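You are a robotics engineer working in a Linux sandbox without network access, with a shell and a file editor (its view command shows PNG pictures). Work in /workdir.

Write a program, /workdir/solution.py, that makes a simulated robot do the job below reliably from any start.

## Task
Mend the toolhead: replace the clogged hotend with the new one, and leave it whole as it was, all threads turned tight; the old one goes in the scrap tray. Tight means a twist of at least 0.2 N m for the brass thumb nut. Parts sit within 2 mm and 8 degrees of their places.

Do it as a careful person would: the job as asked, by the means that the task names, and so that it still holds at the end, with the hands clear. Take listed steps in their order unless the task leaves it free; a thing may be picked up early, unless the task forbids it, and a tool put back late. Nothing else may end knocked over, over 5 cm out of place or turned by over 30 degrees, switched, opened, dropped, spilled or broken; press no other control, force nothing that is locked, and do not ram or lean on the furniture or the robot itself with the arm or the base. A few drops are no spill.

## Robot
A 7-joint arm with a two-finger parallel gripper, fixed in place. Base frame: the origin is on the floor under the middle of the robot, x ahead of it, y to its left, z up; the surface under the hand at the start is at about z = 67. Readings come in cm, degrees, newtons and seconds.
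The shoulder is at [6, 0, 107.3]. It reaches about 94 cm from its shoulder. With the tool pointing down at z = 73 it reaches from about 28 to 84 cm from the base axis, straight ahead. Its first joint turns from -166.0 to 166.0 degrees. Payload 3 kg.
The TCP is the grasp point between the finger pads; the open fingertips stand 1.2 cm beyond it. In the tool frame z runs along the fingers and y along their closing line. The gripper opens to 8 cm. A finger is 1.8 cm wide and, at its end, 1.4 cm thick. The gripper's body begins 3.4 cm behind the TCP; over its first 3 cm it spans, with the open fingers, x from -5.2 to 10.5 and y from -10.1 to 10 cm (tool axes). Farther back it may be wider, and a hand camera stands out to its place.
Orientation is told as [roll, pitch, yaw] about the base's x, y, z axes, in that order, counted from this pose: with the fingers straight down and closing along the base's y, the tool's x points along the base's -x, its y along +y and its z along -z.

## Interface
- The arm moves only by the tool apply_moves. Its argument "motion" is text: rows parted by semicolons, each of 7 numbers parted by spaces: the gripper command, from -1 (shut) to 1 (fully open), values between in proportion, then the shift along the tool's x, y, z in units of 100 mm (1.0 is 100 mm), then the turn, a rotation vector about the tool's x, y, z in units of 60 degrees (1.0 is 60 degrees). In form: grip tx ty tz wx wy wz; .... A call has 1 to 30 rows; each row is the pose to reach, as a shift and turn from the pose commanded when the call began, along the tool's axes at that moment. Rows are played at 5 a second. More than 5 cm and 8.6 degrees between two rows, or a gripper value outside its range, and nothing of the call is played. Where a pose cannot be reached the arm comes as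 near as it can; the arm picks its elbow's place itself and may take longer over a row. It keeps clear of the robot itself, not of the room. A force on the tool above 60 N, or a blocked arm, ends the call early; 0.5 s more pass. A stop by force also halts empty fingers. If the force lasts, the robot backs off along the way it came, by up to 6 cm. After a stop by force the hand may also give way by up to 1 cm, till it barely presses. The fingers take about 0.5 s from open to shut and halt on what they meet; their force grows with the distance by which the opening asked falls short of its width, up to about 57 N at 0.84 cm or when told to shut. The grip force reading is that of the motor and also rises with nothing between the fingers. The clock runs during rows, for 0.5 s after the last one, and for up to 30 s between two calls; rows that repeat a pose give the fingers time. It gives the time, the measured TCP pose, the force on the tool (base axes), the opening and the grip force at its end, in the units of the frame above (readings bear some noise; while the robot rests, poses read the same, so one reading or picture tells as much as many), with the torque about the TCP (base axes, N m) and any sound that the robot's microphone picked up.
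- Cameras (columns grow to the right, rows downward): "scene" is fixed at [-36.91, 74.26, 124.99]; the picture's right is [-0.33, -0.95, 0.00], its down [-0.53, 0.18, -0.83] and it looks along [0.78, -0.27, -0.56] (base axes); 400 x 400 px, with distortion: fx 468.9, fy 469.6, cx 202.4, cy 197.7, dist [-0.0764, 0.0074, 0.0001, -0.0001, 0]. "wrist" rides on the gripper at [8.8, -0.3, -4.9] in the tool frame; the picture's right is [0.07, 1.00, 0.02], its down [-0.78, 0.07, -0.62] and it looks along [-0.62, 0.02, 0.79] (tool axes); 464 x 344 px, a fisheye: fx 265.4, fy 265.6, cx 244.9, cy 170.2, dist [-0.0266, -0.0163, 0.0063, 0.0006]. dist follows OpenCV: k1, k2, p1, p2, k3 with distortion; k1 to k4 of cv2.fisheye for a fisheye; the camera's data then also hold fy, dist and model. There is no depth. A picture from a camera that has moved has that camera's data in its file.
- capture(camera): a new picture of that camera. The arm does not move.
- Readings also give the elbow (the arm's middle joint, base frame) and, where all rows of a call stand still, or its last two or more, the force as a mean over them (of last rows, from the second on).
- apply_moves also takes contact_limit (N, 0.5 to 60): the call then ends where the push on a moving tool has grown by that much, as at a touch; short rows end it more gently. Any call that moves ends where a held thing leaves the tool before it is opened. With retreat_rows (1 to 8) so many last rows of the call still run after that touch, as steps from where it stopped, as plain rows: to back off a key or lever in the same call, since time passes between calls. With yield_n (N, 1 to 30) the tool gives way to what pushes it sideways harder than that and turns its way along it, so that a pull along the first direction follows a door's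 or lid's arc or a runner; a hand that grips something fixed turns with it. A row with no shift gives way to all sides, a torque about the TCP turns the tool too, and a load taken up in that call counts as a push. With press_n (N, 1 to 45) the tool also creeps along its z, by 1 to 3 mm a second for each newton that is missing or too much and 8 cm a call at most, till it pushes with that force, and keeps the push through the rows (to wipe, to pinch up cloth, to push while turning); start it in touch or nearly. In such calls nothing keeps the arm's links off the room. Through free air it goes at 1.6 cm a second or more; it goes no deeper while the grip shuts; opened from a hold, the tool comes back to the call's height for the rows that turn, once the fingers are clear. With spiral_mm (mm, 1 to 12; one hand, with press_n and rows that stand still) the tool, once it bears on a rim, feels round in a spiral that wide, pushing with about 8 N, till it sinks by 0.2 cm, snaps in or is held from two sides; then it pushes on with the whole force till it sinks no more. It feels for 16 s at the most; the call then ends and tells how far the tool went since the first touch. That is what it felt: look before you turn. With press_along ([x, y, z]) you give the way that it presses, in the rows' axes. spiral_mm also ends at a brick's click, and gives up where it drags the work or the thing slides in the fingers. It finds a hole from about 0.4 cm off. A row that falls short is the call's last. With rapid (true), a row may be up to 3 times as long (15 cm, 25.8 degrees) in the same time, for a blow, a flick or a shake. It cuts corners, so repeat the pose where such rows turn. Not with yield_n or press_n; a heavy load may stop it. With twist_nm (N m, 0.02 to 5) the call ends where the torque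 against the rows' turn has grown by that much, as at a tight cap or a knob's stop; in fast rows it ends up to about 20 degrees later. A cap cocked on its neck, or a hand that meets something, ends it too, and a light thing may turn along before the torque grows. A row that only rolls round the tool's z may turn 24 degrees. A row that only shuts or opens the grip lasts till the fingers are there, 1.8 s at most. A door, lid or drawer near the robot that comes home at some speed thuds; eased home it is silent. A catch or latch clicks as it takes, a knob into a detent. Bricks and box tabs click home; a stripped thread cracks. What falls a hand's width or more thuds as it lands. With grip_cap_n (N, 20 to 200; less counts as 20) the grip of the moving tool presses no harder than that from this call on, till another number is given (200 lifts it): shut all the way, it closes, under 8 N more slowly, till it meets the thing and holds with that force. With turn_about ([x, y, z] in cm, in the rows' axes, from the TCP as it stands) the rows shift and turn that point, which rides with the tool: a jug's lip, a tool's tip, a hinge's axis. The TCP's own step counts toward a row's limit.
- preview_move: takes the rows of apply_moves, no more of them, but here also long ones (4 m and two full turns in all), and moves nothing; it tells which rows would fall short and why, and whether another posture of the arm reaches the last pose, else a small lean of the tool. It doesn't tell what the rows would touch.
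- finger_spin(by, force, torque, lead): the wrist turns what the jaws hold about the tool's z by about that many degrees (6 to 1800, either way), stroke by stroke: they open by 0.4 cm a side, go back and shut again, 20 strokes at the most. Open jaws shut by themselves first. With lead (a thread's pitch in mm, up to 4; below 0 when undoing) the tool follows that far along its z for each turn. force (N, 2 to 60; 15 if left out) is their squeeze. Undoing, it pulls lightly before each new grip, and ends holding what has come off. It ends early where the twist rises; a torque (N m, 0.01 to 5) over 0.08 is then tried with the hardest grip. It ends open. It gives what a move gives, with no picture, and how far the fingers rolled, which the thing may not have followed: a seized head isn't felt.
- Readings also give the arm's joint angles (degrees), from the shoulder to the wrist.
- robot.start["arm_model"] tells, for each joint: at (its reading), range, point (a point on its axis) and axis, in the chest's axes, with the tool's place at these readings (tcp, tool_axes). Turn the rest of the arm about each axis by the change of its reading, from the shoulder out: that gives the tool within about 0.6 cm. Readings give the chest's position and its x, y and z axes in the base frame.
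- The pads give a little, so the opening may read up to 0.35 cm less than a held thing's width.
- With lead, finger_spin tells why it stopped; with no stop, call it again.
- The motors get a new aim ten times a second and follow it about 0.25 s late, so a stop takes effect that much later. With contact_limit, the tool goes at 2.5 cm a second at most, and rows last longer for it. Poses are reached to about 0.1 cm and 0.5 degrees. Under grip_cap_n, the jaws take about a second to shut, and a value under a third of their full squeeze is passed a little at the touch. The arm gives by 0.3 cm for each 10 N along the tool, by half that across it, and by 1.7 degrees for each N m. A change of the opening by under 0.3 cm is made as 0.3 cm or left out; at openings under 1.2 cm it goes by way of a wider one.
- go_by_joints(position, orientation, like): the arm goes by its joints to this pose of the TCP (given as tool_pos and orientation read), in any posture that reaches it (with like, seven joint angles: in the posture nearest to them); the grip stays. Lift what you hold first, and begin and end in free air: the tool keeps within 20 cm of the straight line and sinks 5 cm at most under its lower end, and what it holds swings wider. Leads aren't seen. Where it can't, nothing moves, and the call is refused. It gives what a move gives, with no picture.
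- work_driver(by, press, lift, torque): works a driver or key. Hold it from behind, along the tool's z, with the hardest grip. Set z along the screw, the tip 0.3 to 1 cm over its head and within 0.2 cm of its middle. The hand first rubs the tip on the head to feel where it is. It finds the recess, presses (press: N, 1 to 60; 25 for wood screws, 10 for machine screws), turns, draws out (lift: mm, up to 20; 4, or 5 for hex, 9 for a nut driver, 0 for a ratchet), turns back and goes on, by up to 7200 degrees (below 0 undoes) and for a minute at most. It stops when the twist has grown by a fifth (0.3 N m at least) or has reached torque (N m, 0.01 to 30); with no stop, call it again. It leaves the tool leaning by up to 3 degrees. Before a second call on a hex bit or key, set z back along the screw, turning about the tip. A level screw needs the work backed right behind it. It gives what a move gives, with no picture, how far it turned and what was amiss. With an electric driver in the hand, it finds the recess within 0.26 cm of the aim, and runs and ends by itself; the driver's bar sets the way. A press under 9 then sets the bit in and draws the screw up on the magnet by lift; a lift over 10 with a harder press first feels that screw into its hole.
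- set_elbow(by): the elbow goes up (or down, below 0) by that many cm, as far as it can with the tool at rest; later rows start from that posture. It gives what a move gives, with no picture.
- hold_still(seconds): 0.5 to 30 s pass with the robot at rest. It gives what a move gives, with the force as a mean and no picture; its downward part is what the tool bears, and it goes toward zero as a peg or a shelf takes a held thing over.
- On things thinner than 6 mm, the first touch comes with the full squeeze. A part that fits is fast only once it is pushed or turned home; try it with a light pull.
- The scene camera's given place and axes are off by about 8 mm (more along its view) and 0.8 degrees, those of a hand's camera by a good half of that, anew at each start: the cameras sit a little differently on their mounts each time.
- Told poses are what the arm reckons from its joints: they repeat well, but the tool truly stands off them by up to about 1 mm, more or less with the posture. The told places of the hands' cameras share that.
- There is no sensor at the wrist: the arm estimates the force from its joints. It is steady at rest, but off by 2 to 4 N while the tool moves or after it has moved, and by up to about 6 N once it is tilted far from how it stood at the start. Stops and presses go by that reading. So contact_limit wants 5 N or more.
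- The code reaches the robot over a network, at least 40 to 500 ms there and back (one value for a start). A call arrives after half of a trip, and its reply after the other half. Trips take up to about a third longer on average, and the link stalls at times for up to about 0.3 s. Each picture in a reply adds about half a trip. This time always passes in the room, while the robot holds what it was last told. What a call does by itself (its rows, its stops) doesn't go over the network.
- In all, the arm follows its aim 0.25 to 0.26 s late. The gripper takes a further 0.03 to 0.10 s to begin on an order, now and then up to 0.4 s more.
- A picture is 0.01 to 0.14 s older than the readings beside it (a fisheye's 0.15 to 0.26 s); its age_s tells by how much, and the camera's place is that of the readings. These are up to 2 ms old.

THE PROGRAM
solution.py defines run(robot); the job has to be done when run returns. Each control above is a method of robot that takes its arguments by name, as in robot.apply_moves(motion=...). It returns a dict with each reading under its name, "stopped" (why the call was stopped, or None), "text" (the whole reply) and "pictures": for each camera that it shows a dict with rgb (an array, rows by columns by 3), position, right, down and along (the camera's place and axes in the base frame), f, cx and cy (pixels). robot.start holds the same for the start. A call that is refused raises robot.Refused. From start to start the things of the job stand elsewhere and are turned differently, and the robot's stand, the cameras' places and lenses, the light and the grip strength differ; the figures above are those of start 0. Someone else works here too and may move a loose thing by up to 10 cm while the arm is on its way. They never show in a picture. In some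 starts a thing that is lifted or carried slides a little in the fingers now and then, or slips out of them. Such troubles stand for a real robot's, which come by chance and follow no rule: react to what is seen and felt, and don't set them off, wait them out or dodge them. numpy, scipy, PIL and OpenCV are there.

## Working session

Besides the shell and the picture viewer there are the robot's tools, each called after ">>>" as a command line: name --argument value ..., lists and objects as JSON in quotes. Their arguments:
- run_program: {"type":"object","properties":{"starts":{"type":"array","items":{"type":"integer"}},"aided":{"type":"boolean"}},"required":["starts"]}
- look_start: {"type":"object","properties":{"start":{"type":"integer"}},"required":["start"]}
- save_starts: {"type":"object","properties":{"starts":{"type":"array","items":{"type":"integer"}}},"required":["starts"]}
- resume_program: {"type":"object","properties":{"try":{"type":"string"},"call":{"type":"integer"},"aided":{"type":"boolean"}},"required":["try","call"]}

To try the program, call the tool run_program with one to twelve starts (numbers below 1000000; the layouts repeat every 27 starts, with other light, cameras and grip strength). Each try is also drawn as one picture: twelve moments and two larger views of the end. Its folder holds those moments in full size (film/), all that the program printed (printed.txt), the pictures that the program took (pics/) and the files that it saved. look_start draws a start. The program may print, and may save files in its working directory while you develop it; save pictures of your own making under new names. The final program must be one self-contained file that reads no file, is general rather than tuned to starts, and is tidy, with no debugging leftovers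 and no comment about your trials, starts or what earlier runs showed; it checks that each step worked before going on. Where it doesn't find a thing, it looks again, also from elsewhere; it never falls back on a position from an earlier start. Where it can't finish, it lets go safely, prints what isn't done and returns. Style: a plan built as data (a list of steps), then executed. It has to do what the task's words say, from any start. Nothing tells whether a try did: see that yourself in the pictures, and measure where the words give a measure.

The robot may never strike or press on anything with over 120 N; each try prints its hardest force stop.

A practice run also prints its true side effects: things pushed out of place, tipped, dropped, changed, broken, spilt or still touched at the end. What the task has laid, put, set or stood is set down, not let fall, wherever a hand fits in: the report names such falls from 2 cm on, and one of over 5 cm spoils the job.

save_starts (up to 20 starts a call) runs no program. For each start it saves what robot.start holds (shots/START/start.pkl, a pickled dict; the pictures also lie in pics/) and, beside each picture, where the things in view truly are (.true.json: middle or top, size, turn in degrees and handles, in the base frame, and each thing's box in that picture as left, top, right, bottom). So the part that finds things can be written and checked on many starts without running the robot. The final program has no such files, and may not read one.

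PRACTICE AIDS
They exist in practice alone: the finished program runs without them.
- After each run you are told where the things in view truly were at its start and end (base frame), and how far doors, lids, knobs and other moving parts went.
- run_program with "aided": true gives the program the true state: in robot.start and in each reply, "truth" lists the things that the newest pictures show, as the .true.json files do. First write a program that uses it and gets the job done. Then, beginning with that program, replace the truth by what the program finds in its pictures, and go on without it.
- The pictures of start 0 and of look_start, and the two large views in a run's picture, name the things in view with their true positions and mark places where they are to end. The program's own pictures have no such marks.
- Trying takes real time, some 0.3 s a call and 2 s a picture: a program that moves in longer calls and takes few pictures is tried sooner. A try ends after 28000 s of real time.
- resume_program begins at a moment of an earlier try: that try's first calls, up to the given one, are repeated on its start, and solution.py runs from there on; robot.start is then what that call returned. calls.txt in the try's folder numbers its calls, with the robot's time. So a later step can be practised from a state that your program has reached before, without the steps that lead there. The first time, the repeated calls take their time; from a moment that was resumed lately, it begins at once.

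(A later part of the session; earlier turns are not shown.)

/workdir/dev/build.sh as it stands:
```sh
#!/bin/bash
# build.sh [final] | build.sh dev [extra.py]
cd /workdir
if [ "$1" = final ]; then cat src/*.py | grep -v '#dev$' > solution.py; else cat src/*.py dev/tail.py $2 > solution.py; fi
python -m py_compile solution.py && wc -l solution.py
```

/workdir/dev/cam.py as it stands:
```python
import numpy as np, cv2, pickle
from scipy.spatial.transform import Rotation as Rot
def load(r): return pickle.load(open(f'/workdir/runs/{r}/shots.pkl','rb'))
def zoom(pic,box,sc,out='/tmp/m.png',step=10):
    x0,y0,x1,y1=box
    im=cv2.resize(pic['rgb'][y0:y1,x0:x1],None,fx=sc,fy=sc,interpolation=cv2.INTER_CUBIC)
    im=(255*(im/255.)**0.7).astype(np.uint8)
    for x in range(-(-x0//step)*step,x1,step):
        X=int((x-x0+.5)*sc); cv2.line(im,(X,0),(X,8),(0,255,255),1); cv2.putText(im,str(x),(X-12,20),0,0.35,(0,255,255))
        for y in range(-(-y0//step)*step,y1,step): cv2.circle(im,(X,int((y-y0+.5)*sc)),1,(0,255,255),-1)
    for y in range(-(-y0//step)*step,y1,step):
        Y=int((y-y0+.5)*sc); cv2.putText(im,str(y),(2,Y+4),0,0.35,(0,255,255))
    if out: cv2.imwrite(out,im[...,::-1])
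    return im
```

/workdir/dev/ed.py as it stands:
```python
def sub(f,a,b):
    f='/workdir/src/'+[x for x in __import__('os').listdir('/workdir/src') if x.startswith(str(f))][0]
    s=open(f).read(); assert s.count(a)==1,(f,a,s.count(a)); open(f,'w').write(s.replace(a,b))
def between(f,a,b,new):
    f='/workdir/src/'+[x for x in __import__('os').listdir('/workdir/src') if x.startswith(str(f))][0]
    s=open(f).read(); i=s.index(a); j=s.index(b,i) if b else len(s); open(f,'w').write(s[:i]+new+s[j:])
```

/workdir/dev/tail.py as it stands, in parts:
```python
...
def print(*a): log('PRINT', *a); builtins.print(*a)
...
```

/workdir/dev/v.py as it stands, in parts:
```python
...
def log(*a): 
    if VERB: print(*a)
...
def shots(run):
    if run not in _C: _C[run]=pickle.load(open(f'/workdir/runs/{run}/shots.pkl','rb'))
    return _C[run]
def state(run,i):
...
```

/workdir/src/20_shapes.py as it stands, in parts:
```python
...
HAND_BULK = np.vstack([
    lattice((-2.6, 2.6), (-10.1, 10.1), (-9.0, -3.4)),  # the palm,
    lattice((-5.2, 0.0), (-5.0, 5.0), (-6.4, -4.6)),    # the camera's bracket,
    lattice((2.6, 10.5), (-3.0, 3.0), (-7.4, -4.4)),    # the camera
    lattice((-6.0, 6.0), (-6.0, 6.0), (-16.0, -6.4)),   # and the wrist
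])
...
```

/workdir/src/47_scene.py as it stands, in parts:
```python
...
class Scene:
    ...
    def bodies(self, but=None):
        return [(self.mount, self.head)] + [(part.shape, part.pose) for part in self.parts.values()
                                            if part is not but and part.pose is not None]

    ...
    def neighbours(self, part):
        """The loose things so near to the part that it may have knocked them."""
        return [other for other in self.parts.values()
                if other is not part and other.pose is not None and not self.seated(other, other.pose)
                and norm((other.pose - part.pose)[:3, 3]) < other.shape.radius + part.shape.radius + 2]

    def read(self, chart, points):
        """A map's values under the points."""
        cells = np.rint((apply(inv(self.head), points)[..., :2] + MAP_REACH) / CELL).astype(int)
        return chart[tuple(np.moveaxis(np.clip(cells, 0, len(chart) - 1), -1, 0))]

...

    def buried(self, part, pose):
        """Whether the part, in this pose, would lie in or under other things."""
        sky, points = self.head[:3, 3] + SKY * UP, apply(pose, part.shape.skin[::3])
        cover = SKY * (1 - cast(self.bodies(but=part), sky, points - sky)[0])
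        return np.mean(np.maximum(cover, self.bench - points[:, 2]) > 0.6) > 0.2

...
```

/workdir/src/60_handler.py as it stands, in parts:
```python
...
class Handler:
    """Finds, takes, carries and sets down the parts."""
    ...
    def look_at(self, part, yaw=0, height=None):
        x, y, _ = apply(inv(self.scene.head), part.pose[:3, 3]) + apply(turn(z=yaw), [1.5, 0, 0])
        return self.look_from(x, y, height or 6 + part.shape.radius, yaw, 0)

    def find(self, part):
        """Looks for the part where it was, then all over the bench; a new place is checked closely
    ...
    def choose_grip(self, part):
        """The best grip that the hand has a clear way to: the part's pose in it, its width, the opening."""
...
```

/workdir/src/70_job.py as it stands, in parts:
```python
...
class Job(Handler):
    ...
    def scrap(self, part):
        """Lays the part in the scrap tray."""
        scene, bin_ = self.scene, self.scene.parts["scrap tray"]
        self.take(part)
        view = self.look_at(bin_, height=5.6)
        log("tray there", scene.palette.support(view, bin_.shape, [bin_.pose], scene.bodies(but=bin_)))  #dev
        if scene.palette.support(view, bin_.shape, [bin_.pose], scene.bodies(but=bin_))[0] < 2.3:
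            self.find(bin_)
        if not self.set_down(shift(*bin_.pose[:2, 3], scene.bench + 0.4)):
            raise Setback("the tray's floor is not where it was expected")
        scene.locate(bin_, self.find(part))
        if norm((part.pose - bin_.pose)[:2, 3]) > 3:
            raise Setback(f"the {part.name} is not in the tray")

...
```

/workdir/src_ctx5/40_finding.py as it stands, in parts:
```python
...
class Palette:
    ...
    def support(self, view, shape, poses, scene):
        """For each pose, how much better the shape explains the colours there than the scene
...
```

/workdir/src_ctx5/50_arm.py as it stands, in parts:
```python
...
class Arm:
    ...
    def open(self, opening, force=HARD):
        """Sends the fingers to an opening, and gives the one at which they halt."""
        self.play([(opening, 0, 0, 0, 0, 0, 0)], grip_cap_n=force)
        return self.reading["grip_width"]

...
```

```bash
cd /workdir && cat > /tmp/e2.py <<'EOF'
exec(open('/workdir/dev/ed.py').read())
sub(70,'''        view = self.look_at(bin_, height=5.6)
        log("tray there", scene.palette.support(view, bin_.shape, [bin_.pose], scene.bodies(but=bin_)))  #dev
        if scene.palette.support(view, bin_.shape, [bin_.pose], scene.bodies(but=bin_))[0] < 2.3:
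            self.find(bin_)
''','''        if bin_.pose is None or not scene.unmoved(bin_, self.look_at(bin_, height=5.6)):
            self.find(bin_)
''')
sub(47,'''    def buried(self, part, pose):''','''    def unmoved(self, part, view):
        """Whether the part's colours fill the place where it was."""
        log("unmoved", self.palette.support(view, part.shape, [part.pose], self.bodies(but=part)))  #dev
        return self.palette.support(view, part.shape, [part.pose], self.bodies(but=part))[0] > 2.3

    def buried(self, part, pose):''')
EOF
python /tmp/e2.py && cat > /tmp/t1.py <<'EOF'
exec(open('/workdir/dev/v.py').read())
VERB=True
print(len(HAND_BULK))
class A: pass
for run in ['031_start224','031_start211','031_start26']:
    S=shots(run); 
    for i in (len(S)-1,len(S)//2,14):
        v,sc=state(run,i)
        if sc is None: continue
        h=Handler.__new__(Handler); h.scene=sc; h.held=None; h.missed=[]
        for p in sc.parts.values():
            if p.pose is None or not p.holds: continue
            t=time.time()
            try: h.choose_grip(p)
            except Setback as e: print(e)
            print('   ',run,i,p.name,round(time.time()-t,2),[o.name for o in sc.neighbours(p)])
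EOF
python /tmp/t1.py 2>&1 | cut -c1-220
```

```text
1874
grip right nut -23.22611000184393 -0.6466070835523766 (array([ 0.,  0., -1.]), array([0.  , 0.  , 0.79]), np.float64(1.2000000000000002), array([0., 0., 0.]))
    031_start224 129 right nut 0.56 []
grip left nut -23.082649345203556 -0.663068572937982 (array([ 0.,  0., -1.]), array([0.  , 0.  , 0.79]), np.float64(1.2000000000000002), array([0., 0., 0.]))
    031_start224 129 left nut 0.59 ['scrap tray']
grip shroud 77.44418196823388 -0.6565974780254408 (array([ 0.,  0., -1.]), array([0.  , 0.  , 0.93]), np.float64(1.1999999999999997), array([0., 0., 0.]))
    031_start224 129 shroud 0.07 ['scrap tray']
grip clogged hotend -11.86603439305398 -0.09340757397915808 (array([ 0.,  0., -1.]), array([0.  , 0.  , 0.81]), np.float64(1.2), array([ 0.  ,  0.08, -0.  ]))
    031_start224 129 clogged hotend 1.15 ['scrap tray']
grip new hotend 4995.168999949588 2.3794123658008375 (array([ 0.21,  0.  , -0.98]), array([2.14, 0.  , 1.76]), np.float64(0.6000000000000001), array([-0., 12.,  0.]))
there is no room for the fingers at the new hotend
    031_start224 129 new hotend 0.91 []
grip right nut -23.737857154293806 -0.49936798224675416 (array([ 0.,  0., -1.]), array([0.  , 0.  , 0.79]), np.float64(1.2000000000000002), array([ 1.08,  4.62, -0.  ]))
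    031_start224 65 right nut 0.6 []
grip left nut -23.754761126379154 -0.638091920406454 (array([ 0.,  0., -1.]), array([0.  , 0.  , 0.79]), np.float64(1.2000000000000002), array([0.  , 0.02, 0.  ]))
    031_start224 65 left nut 0.61 []
grip shroud -23.64418196823387 -0.49251609724927337 (array([ 0.,  0., -1.]), array([0.  , 0.  , 0.93]), np.float64(1.1999999999999997), array([ 0.,  0., -0.]))
    031_start224 65 shroud 0.08 ['scrap tray']
grip clogged hotend -23.86603439305398 -0.23630684882783157 (array([ 0.,  0., -1.]), array([0.  , 0.  , 0.61]), np.float64(1.2), array([ 0.  ,  0.08, -0.  ]))
    031_start224 65 clogged hotend 1.21 ['scrap tray']
grip new hotend 4995.168999949588 2.3794123658008375 (array([ 0.21,  0.  , -0.98]), array([2.14, 0.  , 1.76]), np.float64(0.6000000000000001), array([-0., 12.,  0.]))
there is no room for the fingers at the new hotend
    031_start224 65 new hotend 0.89 []
grip right nut -23.701239783175467 -1.446665981002448 (array([ 0.,  0., -1.]), array([0.  , 0.  , 0.79]), np.float64(1.2000000000000002), array([-0.,  0., -0.]))
    031_start224 14 right nut 0.55 []
grip left nut -23.082649345203556 -0.6383662134943592 (array([ 0.,  0., -1.]), array([0.  , 0.  , 0.79]), np.float64(1.2000000000000002), array([0., 0., 0.]))
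    031_start224 14 left nut 0.61 ['scrap tray']
grip shroud 77.44418196823388 -0.6565974780254408 (array([ 0.,  0., -1.]), array([0.  , 0.  , 0.93]), np.float64(1.1999999999999997), array([0., 0., 0.]))
    031_start224 14 shroud 0.09 ['right nut', 'scrap tray']
grip clogged hotend 4995.168999949588 2.3794123658008375 (array([ 0.21,  0.  , -0.98]), array([2.14, 0.  , 1.76]), np.float64(0.6000000000000001), array([-0., 12.,  0.]))
there is no room for the fingers at the clogged hotend
    031_start224 14 clogged hotend 0.87 ['right nut']
grip new hotend -22.185521707582538 -0.1543527537239214 (array([ 0.,  0., -1.]), array([0.  , 0.  , 0.61]), np.float64(1.2), array([-0.  , -3.78,  0.  ]))
    031_start224 14 new hotend 1.71 []
grip right nut -23.410047497265758 -0.8250411357076161 (array([ 0.,  0., -1.]), array([0. , 0. , 0.7]), np.float64(1.2000000000000002), array([ 0.,  0., -0.]))
    031_start211 289 right nut 0.66 []
grip left nut 706.8857499668155 -0.02465340977969674 (array([0.57, 0.  , 0.82]), array([0. , 0. , 0.7]), np.float64(1.2000000000000002), array([  1.66, -35.76,   0.  ]))
    031_start211 289 left nut 0.61 []
grip shroud -11.316173630537323 -0.25382200707124414 (array([ 0.,  0., -1.]), array([0.  , 0.  , 0.86]), np.float64(0.5999999999999996), array([0., 0., 0.]))
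    031_start211 289 shroud 0.08 []
grip clogged hotend 170.24583627332646 -0.04599235013582756 (array([-0.4 ,  0.17, -0.9 ]), array([0.55, 0.  , 1.08]), np.float64(0.6000000000000001), array([ 10.31, -24.51,  -0.  ]))
    031_start211 289 clogged hotend 0.57 ['scrap tray']
grip new hotend 6234.831509782893 2.993970794448123 (array([ 0.72, -0.  , -0.69]), array([ 1.14, -0.  ,  2.82]), np.float64(1.2000000000000002), array([ 0., 46., -0.]))
there is no room for the fingers at the new hotend
    031_start211 289 new hotend 1.65 []
grip right nut -23.410047497265758 -0.8250411357076161 (array([ 0.,  0., -1.]), array([0. , 0. , 0.7]), np.float64(1.2000000000000002), array([ 0.,  0., -0.]))
    031_start211 145 right nut 0.66 []
grip left nut 638.1693375526675 -0.3310712086312805 (array([-0.91,  0.  ,  0.42]), array([-0.55,  0.  ,  0.7 ]), np.float64(1.2000000000000002), array([-0. , 34.5,  0. ]))
    031_start211 145 left nut 0.63 []
grip shroud -11.316173630537323 -0.25382200707124414 (array([ 0.,  0., -1.]), array([0.  , 0.  , 0.86]), np.float64(0.5999999999999996), array([0., 0., 0.]))
    031_start211 145 shroud 0.09 []
grip clogged hotend 170.24583627332646 -0.04599235013582756 (array([-0.4 ,  0.17, -0.9 ]), array([0.55, 0.  , 1.08]), np.float64(0.6000000000000001), array([ 10.31, -24.51,  -0.  ]))
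    031_start211 145 clogged hotend 0.55 ['scrap tray']
grip new hotend 6234.831509782893 2.993970794448123 (array([ 0.72, -0.  , -0.69]), array([ 1.14, -0.  ,  2.82]), np.float64(1.2000000000000002), array([ 0., 46., -0.]))
there is no room for the fingers at the new hotend
    031_start211 145 new hotend 1.65 []
grip right nut -23.700126204988173 -2.7478931911572686 (array([ 0.,  0., -1.]), array([0. , 0. , 0.7]), np.float64(1.2000000000000002), array([-0.26,  0.15,  0.  ]))
    031_start211 14 right nut 0.61 []
grip left nut -23.551677040397564 -0.793190954872722 (array([ 0.,  0., -1.]), array([0. , 0. , 0.7]), np.float64(1.2000000000000002), array([ 0.,  0., -0.]))
    031_start211 14 left nut 0.48 []
grip shroud 77.11617363053732 -0.8152450525244831 (array([ 0.,  0., -1.]), array([0.  , 0.  , 0.86]), np.float64(1.2000000000000002), array([ 0.,  0., -0.]))
    031_start211 14 shroud 0.08 ['right nut']
grip clogged hotend 6234.831509782893 2.993970794448123 (array([ 0.72, -0.  , -0.69]), array([ 1.14, -0.  ,  2.82]), np.float64(1.2000000000000002), array([ 0., 46., -0.]))
there is no room for the fingers at the clogged hotend
    031_start211 14 clogged hotend 1.61 ['right nut']
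grip new hotend -22.838281803105996 -0.3076224186360662 (array([ 0.,  0., -1.]), array([0.  , 0.  , 0.48]), np.float64(1.2000000000000002), array([-0. ,  0.2,  0. ]))
    031_start211 14 new hotend 1.12 []
grip right nut -23.879861522017393 -0.739635128983872 (array([ 0.,  0., -1.]), array([0.  , 0.  , 0.71]), np.float64(1.2000000000000002), array([0.17, 0.05, 0.  ]))
    031_start26 40 right nut 0.61 ['shroud']
grip left nut -23.829080202443865 -0.7654714514767079 (array([ 0.,  0., -1.]), array([0.  , 0.  , 0.71]), np.float64(1.2000000000000002), array([ 0.03, -0.07, -0.  ]))
    031_start26 40 left nut 0.6 ['shroud']
grip shroud -23.31088383116082 -0.6222168719047773 (array([ 0.,  0., -1.]), array([0.  , 0.  , 0.87]), np.float64(1.2000000000000002), array([0.08, 0.13, 0.  ]))
    031_start26 40 shroud 0.08 ['right nut', 'left nut']
grip clogged hotend 124.98067242635926 -0.13482552620923513 (array([-0.21,  0.  , -0.98]), array([-0. ,  0. ,  1.1]), np.float64(1.1999999999999997), array([ 0.  , -6.61,  0.  ]))
    031_start26 40 clogged hotend 1.23 ['scrap tray']
grip new hotend -22.509644103108997 -0.2462102628229644 (array([ 0.,  0., -1.]), array([0. , 0. , 0.5]), np.float64(1.1999999999999997), array([-0.  , -1.56,  0.  ]))
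    031_start26 40 new hotend 1.24 []
grip right nut -23.879861522017393 -0.739635128983872 (array([ 0.,  0., -1.]), array([0.  , 0.  , 0.71]), np.float64(1.2000000000000002), array([0.17, 0.05, 0.  ]))
    031_start26 20 right nut 0.61 ['shroud']
grip left nut -23.829080202443865 -0.7654714514767079 (array([ 0.,  0., -1.]), array([0.  , 0.  , 0.71]), np.float64(1.2000000000000002), array([ 0.03, -0.07, -0.  ]))
    031_start26 20 left nut 0.59 ['shroud']
grip shroud -23.310855128124487 -1.7742215024678045 (array([ 0.,  0., -1.]), array([0.  , 0.  , 0.87]), np.float64(1.2000000000000002), array([0.08, 0.04, 0.  ]))
    031_start26 20 shroud 0.08 ['right nut', 'left nut']
grip clogged hotend -11.450749770241751 -0.3529070625304144 (array([ 0.,  0., -1.]), array([0. , 0. , 0.5]), np.float64(0.6000000000000001), array([0., 0., 0.]))
    031_start26 20 clogged hotend 1.74 []
grip new hotend -22.509644103108997 -0.2462102628229644 (array([ 0.,  0., -1.]), array([0. , 0. , 0.5]), np.float64(1.1999999999999997), array([-0.  , -1.56,  0.  ]))
    031_start26 20 new hotend 1.19 []
grip right nut -23.70529589684125 -1.5499585759302419 (array([ 0.,  0., -1.]), array([0.  , 0.  , 0.71]), np.float64(1.2000000000000002), array([0., 0., 0.]))
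    031_start26 14 right nut 0.6 []
grip left nut -23.42187831424413 -0.7734636205948476 (array([ 0.,  0., -1.]), array([0.  , 0.  , 0.71]), np.float64(1.2000000000000002), array([0., 0., 0.]))
    031_start26 14 left nut 0.58 []
grip shroud 77.2511549776067 -0.7950306235729357 (array([ 0.,  0., -1.]), array([0.  , 0.  , 0.87]), np.float64(1.2000000000000002), array([ 0.,  0., -0.]))
    031_start26 14 shroud 0.07 ['right nut']
grip clogged hotend 6121.929836255869 2.937450168100233 (array([ 0.72, -0.  , -0.69]), array([ 1.1, -0. ,  2.8]), np.float64(1.1999999999999997), array([ 0., 46., -0.]))
there is no room for the fingers at the clogged hotend
    031_start26 14 clogged hotend 1.73 ['right nut']
grip new hotend -22.509644103108997 -0.2462102628229644 (array([ 0.,  0., -1.]), array([0. , 0. , 0.5]), np.float64(1.1999999999999997), array([-0.  , -1.56,  0.  ]))
    031_start26 14 new hotend 1.22 []
```

```bash
cd /workdir && dev/build.sh dev
```

```text
1545 solution.py
```

>>> run_program --starts '[540,541,542,543,544,545,546,547,548,549,550,551]'

```text
start 540: the program ran to its end; ended at 777 s after 426 calls; force stops 0; side effects: none; picture: runs/032_start540/film.png
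truly, at the start (base frame, cm): new hotend middle [43.4, 47.6, 68.0], turned 121.0 degrees; fan shroud middle [28.4, 55.4, 71.0], turned -51.0 degrees; brass thumb nut middle [25.7, 58.7, 71.6], turned -51.0 degrees; brass thumb nut middle [31.2, 52.0, 71.6], turned -38.0 degrees; clogged hotend middle [28.4, 55.3, 69.2], turned -51.0 degrees; scrap tray top [18.1, 67.2, 67.4], turned -33.0 degrees; scrap tray middle [18.1, 67.2, 68.4], turned -33.0 degrees; toolhead leaflet middle [50.5, 68.0, 80.1], turned -54.0 degrees
truly, at the end (base frame, cm): new hotend middle [28.4, 55.3, 69.2], turned -51.0 degrees; fan shroud middle [28.4, 55.4, 71.0], turned -51.0 degrees; brass thumb nut middle [25.7, 58.7, 71.6], turned 20.0 degrees; brass thumb nut middle [31.2, 52.0, 71.6], turned -93.0 degrees; clogged hotend middle [18.2, 67.2, 68.4], turned -50.0 degrees; scrap tray top [18.1, 67.2, 67.4], turned -33.0 degrees; scrap tray middle [18.1, 67.2, 68.4], turned -33.0 degrees; levelling wheel middle [11.5, 76.5, 67.9], turned -19.0 degrees; toolhead leaflet middle [50.5, 68.0, 80.1], turned -54.0 degrees; linear bearing middle [0.9, 70.8, 68.1], turned -6.0 degrees; linear bearing middle [1.4, 75.0, 68.1], turned -6.0 degrees; levelling wheel middle [15.5, 85.7, 67.9], turned -97.0 degrees; levelling wheel middle [3.4, 80.8, 67.9], turned -27.0 degrees; bearing rest middle [-2.5, 73.3, 67.4], turned -6.0 degrees; linear bearing middle [-6.4, 71.6, 68.1], turned -6.0 degrees; linear bearing middle [-5.9, 75.8, 68.1], turned -6.0 degrees
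The right nut is tightened to about 0.41 N m.
The left nut is tightened to about 0.48 N m.
The toolhead is mended.

start 541: the program ran to its end; ended at 916 s after 401 calls; force stops 0; side effects: none; picture: runs/032_start541/film.png
truly, at the start (base frame, cm): new hotend middle [12.0, 51.4, 69.1], turned -130.0 degrees; fan shroud middle [25.8, 59.7, 72.5], turned -47.0 degrees; brass thumb nut middle [22.5, 63.2, 73.1], turned -47.0 degrees; brass thumb nut middle [29.2, 56.1, 73.1], turned 71.0 degrees; clogged hotend middle [25.8, 59.6, 70.5], turned -47.0 degrees; scrap tray top [13.7, 69.7, 68.4], turned -49.0 degrees; scrap tray middle [13.7, 69.7, 69.4], turned -49.0 degrees
truly, at the end (base frame, cm): new hotend middle [25.8, 59.6, 70.5], turned -47.0 degrees; fan shroud middle [25.8, 59.6, 72.5], turned -47.0 degrees; brass thumb nut middle [22.5, 63.2, 73.1], turned -40.0 degrees; brass thumb nut middle [29.2, 56.1, 73.1], turned 82.0 degrees; clogged hotend middle [13.8, 69.6, 69.5], turned -50.0 degrees; scrap tray top [13.7, 69.8, 68.4], turned -48.0 degrees; scrap tray middle [13.7, 69.8, 69.4], turned -48.0 degrees; toolhead leaflet middle [42.3, 74.1, 81.5], turned -54.0 degrees; levelling wheel middle [5.2, 77.4, 68.8], turned -27.0 degrees; levelling wheel middle [11.6, 83.7, 68.8], turned -65.0 degrees; linear bearing middle [-4.3, 73.8, 69.2], turned -2.0 degrees; linear bearing middle [-4.1, 78.2, 69.2], turned -2.0 degrees; levelling wheel middle [1.0, 84.9, 68.8], turned 8.0 degrees; bearing rest middle [-8.1, 76.2, 68.4], turned -2.0 degrees; linear bearing middle [-12.1, 74.1, 69.2], turned -2.0 degrees; linear bearing middle [-11.9, 78.5, 69.2], turned -2.0 degrees
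The right nut is tightened to about 0.56 N m.
The left nut is tightened to about 0.54 N m.
The toolhead is mended.

start 542: the program ran to its end; ended at 802 s after 462 calls; force stops 0; side effects: none; picture: runs/032_start542/film.png
truly, at the start (base frame, cm): new hotend middle [29.7, 66.5, 68.3], turned -89.0 degrees; fan shroud middle [19.0, 72.9, 71.6], turned -43.0 degrees; brass thumb nut middle [15.6, 76.1, 72.2], turned 177.0 degrees; brass thumb nut middle [22.5, 69.6, 72.2], turned 91.0 degrees; clogged hotend middle [19.0, 72.8, 69.7], turned -43.0 degrees; scrap tray top [8.7, 83.3, 67.6], turned -40.0 degrees; red t-shirt middle [57.6, 39.4, 67.5], its own corners (two of the hem, then the upper outer ends) [[54.8, 15.1, 67.4], [33.6, 34.9, 67.5], [48.1, 61.6, 67.6], [80.5, 31.4, 67.6]], the middle of its top edge [69.5, 52.0, 67.4], 100% lying open
truly, at the end (base frame, cm): new hotend middle [19.0, 72.9, 69.7], turned -43.0 degrees; fan shroud middle [19.1, 72.9, 71.6], turned -43.0 degrees; brass thumb nut middle [15.6, 76.1, 72.2], turned -4.0 degrees; brass thumb nut middle [22.5, 69.6, 72.2], turned -76.0 degrees; clogged hotend middle [8.8, 83.2, 68.7], turned -12.0 degrees; scrap tray top [8.7, 83.3, 67.6], turned -40.0 degrees; scrap tray middle [8.7, 83.3, 68.6], turned -40.0 degrees; levelling wheel middle [0.6, 90.1, 68.1], turned -86.0 degrees; toolhead leaflet middle [44.5, 85.3, 80.0], turned -42.0 degrees; linear bearing middle [-13.3, 84.4, 68.4], turned -8.0 degrees; linear bearing middle [-12.6, 89.1, 68.4], turned -8.0 degrees; levelling wheel middle [-1.1, 101.0, 68.1], turned -40.0 degrees; levelling wheel middle [-10.5, 97.9, 68.1], turned -40.0 degrees; bearing rest middle [-16.9, 87.3, 67.6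], turned -8.0 degrees; levelling wheel middle [1.2, 107.7, 68.1], turned -64.0 degrees; linear bearing middle [-21.1, 85.6, 68.4], turned -8.0 degrees
The right nut is tightened to about 0.41 N m.
start the left nut: the left nut is no longer where it was
The left nut is tightened to about 0.40 N m.
The toolhead is mended.

start 543: the program ran to its end; ended at 730 s after 404 calls; force stops 0; side effects: none; picture: runs/032_start543/film.png
truly, at the start (base frame, cm): new hotend middle [5.3, 55.1, 74.3], turned -72.0 degrees; fan shroud middle [17.9, 67.4, 77.9], turned -42.0 degrees; brass thumb nut middle [14.0, 70.9, 78.7], turned 139.0 degrees; brass thumb nut middle [21.9, 63.8, 78.8], turned -3.0 degrees; clogged hotend middle [17.9, 67.3, 75.8], turned -42.0 degrees; scrap tray top [4.0, 78.1, 73.5], turned -41.0 degrees; scrap tray middle [4.0, 78.1, 74.5], turned -41.0 degrees
truly, at the end (base frame, cm): new hotend middle [17.9, 67.3, 75.8], turned -42.0 degrees; fan shroud middle [17.9, 67.4, 77.9], turned -42.0 degrees; brass thumb nut middle [14.0, 70.9, 78.6], turned -144.0 degrees; brass thumb nut middle [21.9, 63.8, 78.6], turned -30.0 degrees; clogged hotend middle [4.2, 78.1, 74.7], turned -40.0 degrees; scrap tray top [4.0, 78.1, 73.5], turned -41.0 degrees; scrap tray middle [4.0, 78.1, 74.5], turned -41.0 degrees; toolhead leaflet middle [27.8, 97.9, 86.3], turned -40.0 degrees; linear bearing middle [-14.3, 82.5, 74.3], turned -40.0 degrees; levelling wheel middle [-9.6, 89.9, 74.0], turned -67.0 degrees; linear bearing middle [-17.4, 78.7, 74.3], turned -40.0 degrees; bearing rest middle [-19.1, 83.3, 73.5], turned -40.0 degrees; levelling wheel middle [-8.1, 100.3, 74.0], turned -47.0 degrees; linear bearing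 middle [-20.8, 87.9, 74.3], turned -40.0 degrees; linear bearing middle [-23.9, 84.1, 74.3], turned -40.0 degrees
put the shroud back: the shroud is no longer where it was
The right nut is tightened to about 0.55 N m.
The left nut is tightened to about 0.53 N m.
The toolhead is mended.

start 544: the program ran to its end; ended at 721 s after 416 calls; force stops 0; side effects: none; picture: runs/032_start544/film.png
truly, at the start (base frame, cm): new hotend middle [26.3, 76.5, 71.1], turned 75.0 degrees; fan shroud middle [21.6, 70.5, 74.3], turned -41.0 degrees; brass thumb nut middle [18.0, 73.7, 75.0], turned 125.0 degrees; brass thumb nut middle [25.2, 67.4, 75.1], turned 125.0 degrees; clogged hotend middle [21.6, 70.5, 72.4], turned -41.0 degrees; scrap tray top [11.3, 79.5, 70.4], turned -42.0 degrees
truly, at the end (base frame, cm): new hotend middle [21.6, 70.5, 72.4], turned -42.0 degrees; fan shroud middle [21.5, 70.5, 74.3], turned -41.0 degrees; brass thumb nut middle [18.0, 73.7, 75.0], turned -99.0 degrees; brass thumb nut middle [25.2, 67.4, 75.0], turned 28.0 degrees; clogged hotend middle [11.3, 79.3, 71.4], turned -41.0 degrees; scrap tray top [11.3, 79.5, 70.4], turned -42.0 degrees; scrap tray middle [11.3, 79.5, 71.3], turned -42.0 degrees; toolhead leaflet middle [37.1, 92.2, 83.0], turned -58.0 degrees; levelling wheel middle [-1.3, 90.2, 70.8], turned -64.0 degrees; linear bearing middle [-7.3, 85.5, 71.1], turned -60.0 degrees; linear bearing middle [-11.3, 83.2, 71.1], turned -60.0 degrees; levelling wheel middle [4.0, 102.0, 70.8], turned -55.0 degrees; bearing rest middle [-11.4, 87.9, 70.3], turned -60.0 degrees; levelling wheel middle [-5.0, 97.4, 70.8], turned -79.0 degrees; linear bearing middle [-11.4, 92.5, 71.1], turned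 -60.0 degrees; linear bearing middle [-15.4, 90.2, 71.1], turned -60.0 degrees
fit the new hotend: the arm has not got where it was sent
fit the new hotend: the arm has not got where it was sent
fit the new hotend: the arm has not got where it was sent
The right nut is tightened to about 0.47 N m.
The left nut is tightened to about 0.56 N m.
The toolhead is mended.

start 545: the program ran to its end; ended at 776 s after 428 calls; force stops 0; side effects: none; picture: runs/032_start545/film.png
truly, at the start (base frame, cm): new hotend middle [25.3, 56.0, 68.7], turned 75.0 degrees; fan shroud middle [13.3, 61.6, 71.7], turned -44.0 degrees; brass thumb nut middle [10.1, 64.7, 72.3], turned -44.0 degrees; brass thumb nut middle [16.4, 58.5, 72.4], turned -149.0 degrees; clogged hotend middle [13.2, 61.6, 69.9], turned -44.0 degrees; scrap tray top [2.9, 71.7, 68.1], turned -62.0 degrees; linear bearing middle [-18.0, 66.9, 68.8], turned -49.0 degrees; scrap tray middle [2.9, 71.7, 69.1], turned -62.0 degrees; linear bearing middle [-14.9, 69.5, 68.8], turned -49.0 degrees
truly, at the end (base frame, cm): new hotend middle [13.2, 61.5, 69.9], turned -44.0 degrees; fan shroud middle [13.2, 61.7, 71.7], turned -45.0 degrees; brass thumb nut middle [10.1, 64.7, 72.3], turned -120.0 degrees; brass thumb nut middle [16.4, 58.5, 72.3], turned 33.0 degrees; clogged hotend middle [3.1, 71.8, 69.1], turned -41.0 degrees; scrap tray top [2.9, 71.8, 68.1], turned -62.0 degrees; scrap tray middle [2.9, 71.8, 69.1], turned -62.0 degrees; levelling wheel middle [-7.0, 78.4, 68.5], turned -2.0 degrees; levelling wheel middle [-1.2, 83.7, 68.5], turned 0.0 degrees; linear bearing middle [-14.9, 69.5, 68.8], turned -49.0 degrees; linear bearing middle [-18.0, 66.9, 68.8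], turned -49.0 degrees; toolhead leaflet middle [38.8, 74.4, 79.1], turned -61.0 degrees; bearing rest middle [-18.9, 71.0, 68.1], turned -49.0 degrees; linear bearing middle [-19.9, 75.2, 68.8], turned -49.0 degrees; levelling wheel middle [-11.5, 87.1, 68.5], turned -31.0 degrees; levelling wheel middle [-4.9, 93.2, 68.5], turned -24.0 degrees
The right nut is tightened to about 0.40 N m.
The left nut is tightened to about 0.37 N m.
The toolhead is mended.

start 546: the program ran to its end; ended at 921 s after 448 calls; force stops 0; side effects: none; picture: runs/032_start546/film.png
truly, at the start (base frame, cm): new hotend middle [43.4, 44.5, 68.2], turned 3.0 degrees; fan shroud middle [19.9, 56.2, 71.3], turned -50.0 degrees; brass thumb nut middle [17.1, 59.7, 71.9], turned -21.0 degrees; brass thumb nut middle [22.8, 52.8, 71.8], turned -50.0 degrees; clogged hotend middle [19.9, 56.2, 69.4], turned -50.0 degrees; scrap tray top [8.0, 68.2, 67.5], turned -32.0 degrees; red t-shirt middle [53.9, 18.5, 67.4], its own corners (two of the hem, then the upper outer ends) [[48.2, -4.6, 67.3], [30.1, 17.0, 67.4], [47.4, 41.1, 67.5], [75.0, 8.0, 67.5]], the middle of its top edge [66.8, 29.3, 67.3], 100% lying open
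truly, at the end (base frame, cm): new hotend middle [19.9, 56.2, 69.4], turned -50.0 degrees; fan shroud middle [20.0, 56.3, 71.3], turned -50.0 degrees; brass thumb nut middle [17.1, 59.7, 71.8], turned -6.0 degrees; brass thumb nut middle [22.8, 52.8, 71.8], turned -78.0 degrees; clogged hotend middle [7.8, 68.3, 68.5], turned -50.0 degrees; scrap tray top [8.0, 68.4, 67.5], turned -32.0 degrees; scrap tray middle [8.0, 68.4, 68.4], turned -32.0 degrees; levelling wheel middle [-0.3, 77.7, 68.0], turned -48.0 degrees; levelling wheel middle [6.5, 81.6, 68.0], turned -65.0 degrees; linear bearing middle [-10.6, 68.7, 68.2], turned -81.0 degrees; toolhead leaflet middle [41.4, 79.1, 80.5], turned -36.0 degrees; levelling wheel middle [-4.2, 83.3, 68.0], turned -25.0 degrees; levelling wheel middle [1.5, 86.9, 68.0], turned -84.0 degrees; linear bearing middle [-14.9, 68.1, 68.2], turned -81.0 degrees; bearing rest middle [-13.3, 72.1, 67.5], turned -81.0 degrees; linear bearing middle [-11.8, 76.1, 68.2], turned -81.0 degrees
fit the new hotend: the fingers have not got hold of the new hotend
fit the new hotend: the fingers have not got hold of the new hotend
fit the new hotend: the fingers have not got hold of the new hotend
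fit the new hotend: the fingers have not got hold of the new hotend
fit the new hotend: the fingers have not got hold of the new hotend
The right nut is tightened to about 0.58 N m.
The left nut is tightened to about 0.74 N m.
The toolhead is mended.

start 547: the program ran to its end; ended at 807 s after 442 calls; force stops 0; side effects: none; picture: runs/032_start547/film.png
truly, at the start (base frame, cm): new hotend middle [12.9, 39.4, 68.8], turned -73.0 degrees; fan shroud middle [15.5, 54.1, 71.9], turned -42.0 degrees; brass thumb nut middle [12.1, 57.1, 72.6], turned -69.0 degrees; brass thumb nut middle [18.8, 51.1, 72.5], turned 113.0 degrees; clogged hotend middle [15.4, 54.1, 70.1], turned -42.0 degrees; scrap tray top [4.8, 63.7, 68.2], turned -25.0 degrees; toolhead leaflet middle [36.1, 66.0, 79.3], turned -28.0 degrees
truly, at the end (base frame, cm): new hotend middle [15.4, 54.1, 70.1], turned -42.0 degrees; fan shroud middle [15.4, 54.1, 71.9], turned -42.0 degrees; brass thumb nut middle [12.1, 57.1, 72.5], turned -52.0 degrees; brass thumb nut middle [18.8, 51.1, 72.5], turned 58.0 degrees; clogged hotend middle [4.8, 63.9, 69.2], turned -30.0 degrees; scrap tray top [4.8, 63.7, 68.2], turned -25.0 degrees; scrap tray middle [4.8, 63.7, 69.1], turned -25.0 degrees; toolhead leaflet middle [36.1, 66.0, 79.3], turned -28.0 degrees; levelling wheel middle [-8.4, 70.7, 68.5], turned -50.0 degrees; levelling wheel middle [-3.9, 75.8, 68.5], turned -35.0 degrees; linear bearing middle [-13.3, 66.5, 68.8], turned -42.0 degrees; linear bearing middle [-16.2, 63.3, 68.8], turned -42.0 degrees; bearing rest middle [-17.7, 67.5, 68.1], turned -42.0 degrees; levelling wheel middle [-11.2, 78.9, 68.5], turned -90.0 degrees; linear bearing middle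 [-19.1, 71.7, 68.8], turned -42.0 degrees; linear bearing middle [-22.0, 68.5, 68.8], turned -42.0 degrees
The right nut is tightened to about 0.56 N m.
The left nut is tightened to about 0.58 N m.
The toolhead is mended.

start 548: the program ran to its end; ended at 1065 s after 559 calls; force stops 0; side effects: none; picture: runs/032_start548/film.png
truly, at the start (base frame, cm): new hotend middle [44.8, 57.8, 64.4], turned 54.0 degrees; fan shroud middle [27.5, 63.7, 67.5], turned -1.0 degrees; brass thumb nut middle [23.1, 63.8, 68.0], turned -1.0 degrees; brass thumb nut middle [32.0, 63.6, 68.0], turned -1.0 degrees; clogged hotend middle [27.5, 63.6, 65.7], turned -1.0 degrees; scrap tray top [13.0, 65.8, 63.8], turned 5.0 degrees; linear bearing middle [-1.6, 52.3, 64.5], turned -20.0 degrees; linear bearing middle [-2.9, 48.6, 64.5], turned -20.0 degrees; scrap tray middle [13.0, 65.8, 64.7], turned 5.0 degrees; bearing rest middle [-5.8, 51.7, 63.8], turned -20.0 degrees; linear bearing middle [-8.7, 54.8, 64.5], turned -20.0 degrees; linear bearing middle [-10.0, 51.1, 64.5], turned -20.0 degrees; levelling wheel middle [-9.7, 62.4, 64.2], turned -13.0 degrees; levelling wheel middle [-1.2, 73.6, 64.2], turned -35.0 degrees; levelling wheel middle [-7.1, 69.3, 64.2], turned -42.0 degrees
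truly, at the end (base frame, cm): new hotend middle [27.5, 63.6, 65.7], turned -1.0 degrees; fan shroud middle [27.5, 63.7, 67.5], turned -1.0 degrees; brass thumb nut middle [23.1, 63.8, 68.0], turned 49.0 degrees; brass thumb nut middle [32.0, 63.6, 68.0], turned -75.0 degrees; clogged hotend middle [13.0, 65.9, 64.8], turned 0.0 degrees; scrap tray top [13.0, 66.0, 63.8], turned 5.0 degrees; scrap tray middle [13.0, 66.0, 64.7], turned 5.0 degrees; toolhead leaflet middle [29.0, 91.0, 76.3], turned -4.0 degrees; linear bearing middle [-1.6, 52.3, 64.5], turned -20.0 degrees; levelling wheel middle [-1.2, 73.6, 64.2], turned -35.0 degrees; linear bearing middle [-2.9, 48.6, 64.5], turned -20.0 degrees; bearing rest middle [-5.8, 51.7, 63.8], turned -20.0 degrees; levelling wheel middle [-7.1, 69.3, 64.2], turned -42.0 degrees; linear bearing middle [-8.7, 54.8, 64.5], turned -20.0 degrees; levelling wheel middle [-9.7, 62.4, 64.2], turned -13.0 degrees; linear bearing middle [-10.0, 51.1, 64.5], turned -20.0 degrees
take off the shroud: the shroud has slipped out of the fingers
start the right nut: the right nut has slipped out of the fingers
start the right nut: the right nut has slipped out of the fingers
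The right nut is tightened to about 0.33 N m.
The left nut is tightened to about 0.47 N m.
The toolhead is mended.

start 549: the program ran to its end; ended at 807 s after 414 calls; force stops 0; side effects: none; picture: runs/032_start549/film.png
truly, at the start (base frame, cm): new hotend middle [33.8, 54.7, 77.5], turned 139.0 degrees; fan shroud middle [10.8, 62.0, 81.1], turned -41.0 degrees; brass thumb nut middle [6.9, 65.5, 81.7], turned -41.0 degrees; brass thumb nut middle [14.8, 58.6, 81.7], turned -41.0 degrees; clogged hotend middle [10.8, 62.0, 78.9], turned -41.0 degrees; scrap tray top [-0.9, 76.8, 76.7], turned -33.0 degrees; red t-shirt middle [59.2, 23.2, 76.5], its own corners (two of the hem, then the upper outer ends) [[57.1, -3.6, 76.5], [33.0, 17.1, 76.6], [47.7, 47.1, 76.6], [84.6, 15.4, 76.6]], the middle of its top edge [71.6, 37.6, 76.5], 100% lying open
truly, at the end (base frame, cm): new hotend middle [10.7, 62.0, 78.9], turned -41.0 degrees; fan shroud middle [10.8, 62.1, 81.1], turned -41.0 degrees; brass thumb nut middle [6.9, 65.5, 81.7], turned -21.0 degrees; brass thumb nut middle [14.8, 58.6, 81.7], turned 2.0 degrees; clogged hotend middle [-0.7, 77.0, 77.9], turned -40.0 degrees; scrap tray top [-0.9, 76.8, 76.7], turned -33.0 degrees; scrap tray middle [-0.9, 76.8, 77.7], turned -33.0 degrees; toolhead leaflet middle [34.0, 83.0, 90.8], turned -44.0 degrees; levelling wheel middle [-15.3, 85.2, 77.1], turned -64.0 degrees; levelling wheel middle [-7.9, 93.6, 77.1], turned -47.0 degrees; linear bearing middle [-29.1, 77.0, 77.4], turned -19.0 degrees; linear bearing middle [-27.4, 82.0, 77.4], turned -19.0 degrees
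The right nut is tightened to about 0.56 N m.
The left nut is tightened to about 0.61 N m.
The toolhead is mended.

start 550: the program ran to its end; ended at 820 s after 413 calls; force stops 0; side effects: none; picture: runs/032_start550/film.png
truly, at the start (base frame, cm): new hotend middle [45.3, -32.4, 73.1], turned 49.0 degrees; fan shroud middle [53.7, -17.2, 76.7], turned -138.0 degrees; brass thumb nut middle [57.6, -13.7, 77.4], turned -138.0 degrees; brass thumb nut middle [49.8, -20.8, 77.6], turned 74.0 degrees; clogged hotend middle [53.7, -17.2, 74.6], turned -138.0 degrees; scrap tray top [68.0, -8.3, 72.3], turned -138.0 degrees; red t-shirt middle [15.1, -54.6, 72.1], its own corners (two of the hem, then the upper outer ends) [[-10.8, -49.2, 72.1], [12.5, -28.2, 72.2], [40.0, -46.4, 72.2], [4.3, -78.5, 72.2]], the middle of its top edge [27.7, -68.5, 72.1], 100% lying open
truly, at the end (base frame, cm): new hotend middle [53.6, -17.2, 74.6], turned -138.0 degrees; fan shroud middle [53.8, -17.3, 76.7], turned -138.0 degrees; brass thumb nut middle [57.6, -13.7, 77.4], turned -111.0 degrees; brass thumb nut middle [49.8, -20.8, 77.4], turned -22.0 degrees; clogged hotend middle [68.1, -8.4, 73.5], turned -140.0 degrees; scrap tray top [68.0, -8.3, 72.3], turned -138.0 degrees; scrap tray middle [68.0, -8.3, 73.3], turned -138.0 degrees; levelling wheel middle [72.8, 2.9, 72.8], turned -115.0 degrees; linear bearing middle [68.6, 12.2, 73.1], turned 174.0 degrees; levelling wheel middle [83.5, -5.1, 72.8], turned -175.0 degrees; toolhead leaflet middle [79.5, -37.4, 85.8], turned -139.0 degrees; linear bearing middle [77.1, 11.3, 73.1], turned 174.0 degrees; linear bearing middle [69.0, 16.7, 73.1], turned 174.0 degrees; bearing rest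 middle [73.1, 14.0, 72.3], turned 174.0 degrees; levelling wheel middle [85.0, 6.3, 72.8], turned -168.0 degrees; linear bearing middle [77.5, 15.8, 73.1], turned 174.0 degrees
fit the new hotend: the new hotend has slipped out of the fingers
The right nut is tightened to about 0.57 N m.
The left nut is tightened to about 0.56 N m.
The toolhead is mended.

start 551: the program ran to its end; ended at 769 s after 383 calls; force stops 0; side effects: none; picture: runs/032_start551/film.png
truly, at the start (base frame, cm): new hotend middle [39.1, 52.5, 65.4], turned 97.0 degrees; fan shroud middle [27.2, 51.5, 68.5], turned -50.0 degrees; brass thumb nut middle [24.3, 54.9, 69.2], turned 140.0 degrees; brass thumb nut middle [30.1, 48.1, 69.0], turned -50.0 degrees; clogged hotend middle [27.2, 51.5, 66.7], turned -50.0 degrees; scrap tray top [20.4, 63.8, 64.8], turned -51.0 degrees; scrap tray middle [20.4, 63.8, 65.8], turned -51.0 degrees; linear bearing middle [0.5, 64.4, 65.4], turned -47.0 degrees; linear bearing middle [-2.5, 61.6, 65.4], turned -47.0 degrees; levelling wheel middle [11.5, 74.3, 65.2], turned -3.0 degrees; bearing rest middle [-3.4, 65.5, 64.7], turned -47.0 degrees; toolhead leaflet middle [44.2, 71.3, 77.2], turned -59.0 degrees; linear bearing middle [-4.2, 69.4, 65.4], turned -47.0 degrees; linear bearing middle [-7.2, 66.6, 65.4], turned -47.0 degrees
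truly, at the end (base frame, cm): new hotend middle [27.2, 51.5, 66.7], turned -50.0 degrees; fan shroud middle [27.2, 51.6, 68.5], turned -50.0 degrees; brass thumb nut middle [24.3, 54.9, 69.0], turned 65.0 degrees; brass thumb nut middle [30.1, 48.1, 69.0], turned -9.0 degrees; clogged hotend middle [20.5, 64.1, 65.8], turned -50.0 degrees; scrap tray top [20.4, 63.9, 64.8], turned -51.0 degrees; scrap tray middle [20.4, 63.9, 65.8], turned -51.0 degrees; toolhead leaflet middle [44.2, 71.3, 77.2], turned -59.0 degrees; levelling wheel middle [11.5, 74.3, 65.2], turned -3.0 degrees; linear bearing middle [0.5, 64.4, 65.4], turned -47.0 degrees; linear bearing middle [-2.5, 61.6, 65.4], turned -47.0 degrees; levelling wheel middle [17.2, 82.1, 65.2], turned -58.0 degrees; bearing rest middle [-3.4, 65.5, 64.7], turned -47.0 degrees; linear bearing middle [-4.2, 69.4, 65.4], turned -47.0 degrees; linear bearing middle [-7.2, 66.6, 65.4], turned -47.0 degrees; levelling wheel middle [3.5, 80.6, 65.2], turned -44.0 degrees
The right nut is tightened to about 0.54 N m.
The left nut is tightened to about 0.63 N m.
The toolhead is mended.
```

```bash
cd /workdir; grep -n -B7 -A3 "arm has not got" runs/032_start544/log.txt | cut -c1-330 | head -60
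```

```text
290- 318.2     . 181 hold_ [ 7.46 -1.1   6.05] 114.2 [-10.3  12.3] F [0.6, -0.2, 0.6] T -0.07 w 2.60 0.10 [ 76  64  -1  67 -18  41 -73]  
291- 318.2 shot 29
292- 318.2 refine new hotend True [-0.05 -0.07  0.09  0.31  1.4  -0.9 ] [0.35 0.58] 1.71
293- 318.2   est new hotend [7.56 0.53 1.01] yaw 114.52 tilt 1.71
294- 318.2 grip new hotend 222.79 -0.01 (array([ 0.2 ,  0.17, -0.96]), array([ 2.13, -0.  ,  1.61]), np.float64(0.6000000000000001), array([10.05, 10.15,  0.  ]))
295- 321.4     . 183 apply [ 7.49 -1.58  5.68] 69.3 [-5.2 11.6] F [-0.1, -0.7, -0.2] T -0.04 w 2.60 0.00 [ 78  84  -6  27  -6  75 -39]  out of reach, approached as far as the arm can: row 8 (row 8: the arm is stretched; short by 0.3 cm and 8.0 degrees)
296- 322.1     . 184 apply [ 7.33 -1.64  7.54] 69.4 [-5.1 11.7] F [1.1, -0.9, -1.7] T -0.11 w 2.60 0.00 [ 80  77 -10  38  -2  71 -39]  
297: 322.1 PRINT fit the new hotend: the arm has not got where it was sent
298- 322.1 ===== fit the new hotend
299- 323.9     . 185 apply [ 7.34 -1.28  8.01] 55.5 [-3.6  8.6] F [0.9, -1.4, 0.0] T -0.01 w 7.97 0.10 [ 78  83  -9  24   2  79 -28]  out of reach, approached as far as the arm can: row 4 (row 4: the arm is stretched; short by 0.4 cm and 7.0 degrees)
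300- 324.7     . 186 apply [ 7.41 -1.32 10.04] 55.5 [-3.6  8.8] F [0.4, -1.0, 0.0] T -0.05 w 7.97 0.10 [ 78  76  -8  34   0  76 -28]  
301: 324.7 PRINT fit the new hotend: the arm has not got where it was sent
302- 324.7 ===== fit the new hotend
303- 327.2     . 187 apply [8.53 0.23 9.18] -0.2 [ 1.8 -3.8] F [0.1, 0.0, 0.8] T -0.04 w 7.97 0.10 [ 80  68 -10  53  11  55  22]  
304- 328.3     . 188 hold_ [8.54 0.2  9.21] -0.0 [ 1.8 -3.8] F [0.9, -0.3, 0.4] T -0.10 w 7.97 0.10 [ 80  68 -10  53  11  55  22]  
--
314- 336.5     . 191 hold_ [ 8.21 -1.46  5.62] 115.1 [-5.3  1.2] F [-0.1, -0.5, 0.5] T -0.02 w 2.59 0.10 [ 70  68   6  58  -9  48 -86]  
315- 336.5 shot 31
316- 336.5 refine new hotend True [-0.05 -0.05  0.08 -0.51  0.55 -0.2 ] [0.41 0.55] 1.61
317- 336.5   est new hotend [7.57 0.53 1.02] yaw 114.74 tilt 1.61
318- 336.5 grip new hotend 426.05 0.08 (array([ 0.56,  0.31, -0.77]), array([ 1.21, -0.  ,  2.44]), np.float64(0.6000000000000001), array([19.08, 33.11,  0.  ]))
319- 339.4     . 193 apply [ 8.09 -1.92  5.42] 80.6 [-0.5  7.3] F [1.0, -0.4, 0.0] T -0.06 w 2.59 0.00 [ 75  84  -1  28  -5  73 -52]  out of reach, approached as far as the arm can: row 7 (row 7: the arm is stretched; short by 0.2 cm and 9.0 degrees)
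320- 340.4     . 194 apply [ 8.04 -1.98  7.37] 80.7 [-0.5  7.3] F [1.3, -0.5, 0.7] T -0.09 w 2.59 0.10 [ 77  76  -5  38  -2  70 -53]  
321: 340.4 PRINT fit the new hotend: the arm has not got where it was sent
322- 340.4 ===== fit the new hotend
323- 343.8     . 195 apply [8.48 0.24 9.21] -0.0 [ 1.6 -3.3] F [1.2, -1.4, 1.6] T -0.03 w 8.00 0.10 [ 80  69 -11  52  12  57  22]  
324- 344.8     . 196 hold_ [8.47 0.24 9.19] 0.2 [ 1.6 -3.3] F [1.2, -0.9, 1.0] T -0.07 w 8.00 0.10 [ 80  69 -11  52  12  56  22]  
```

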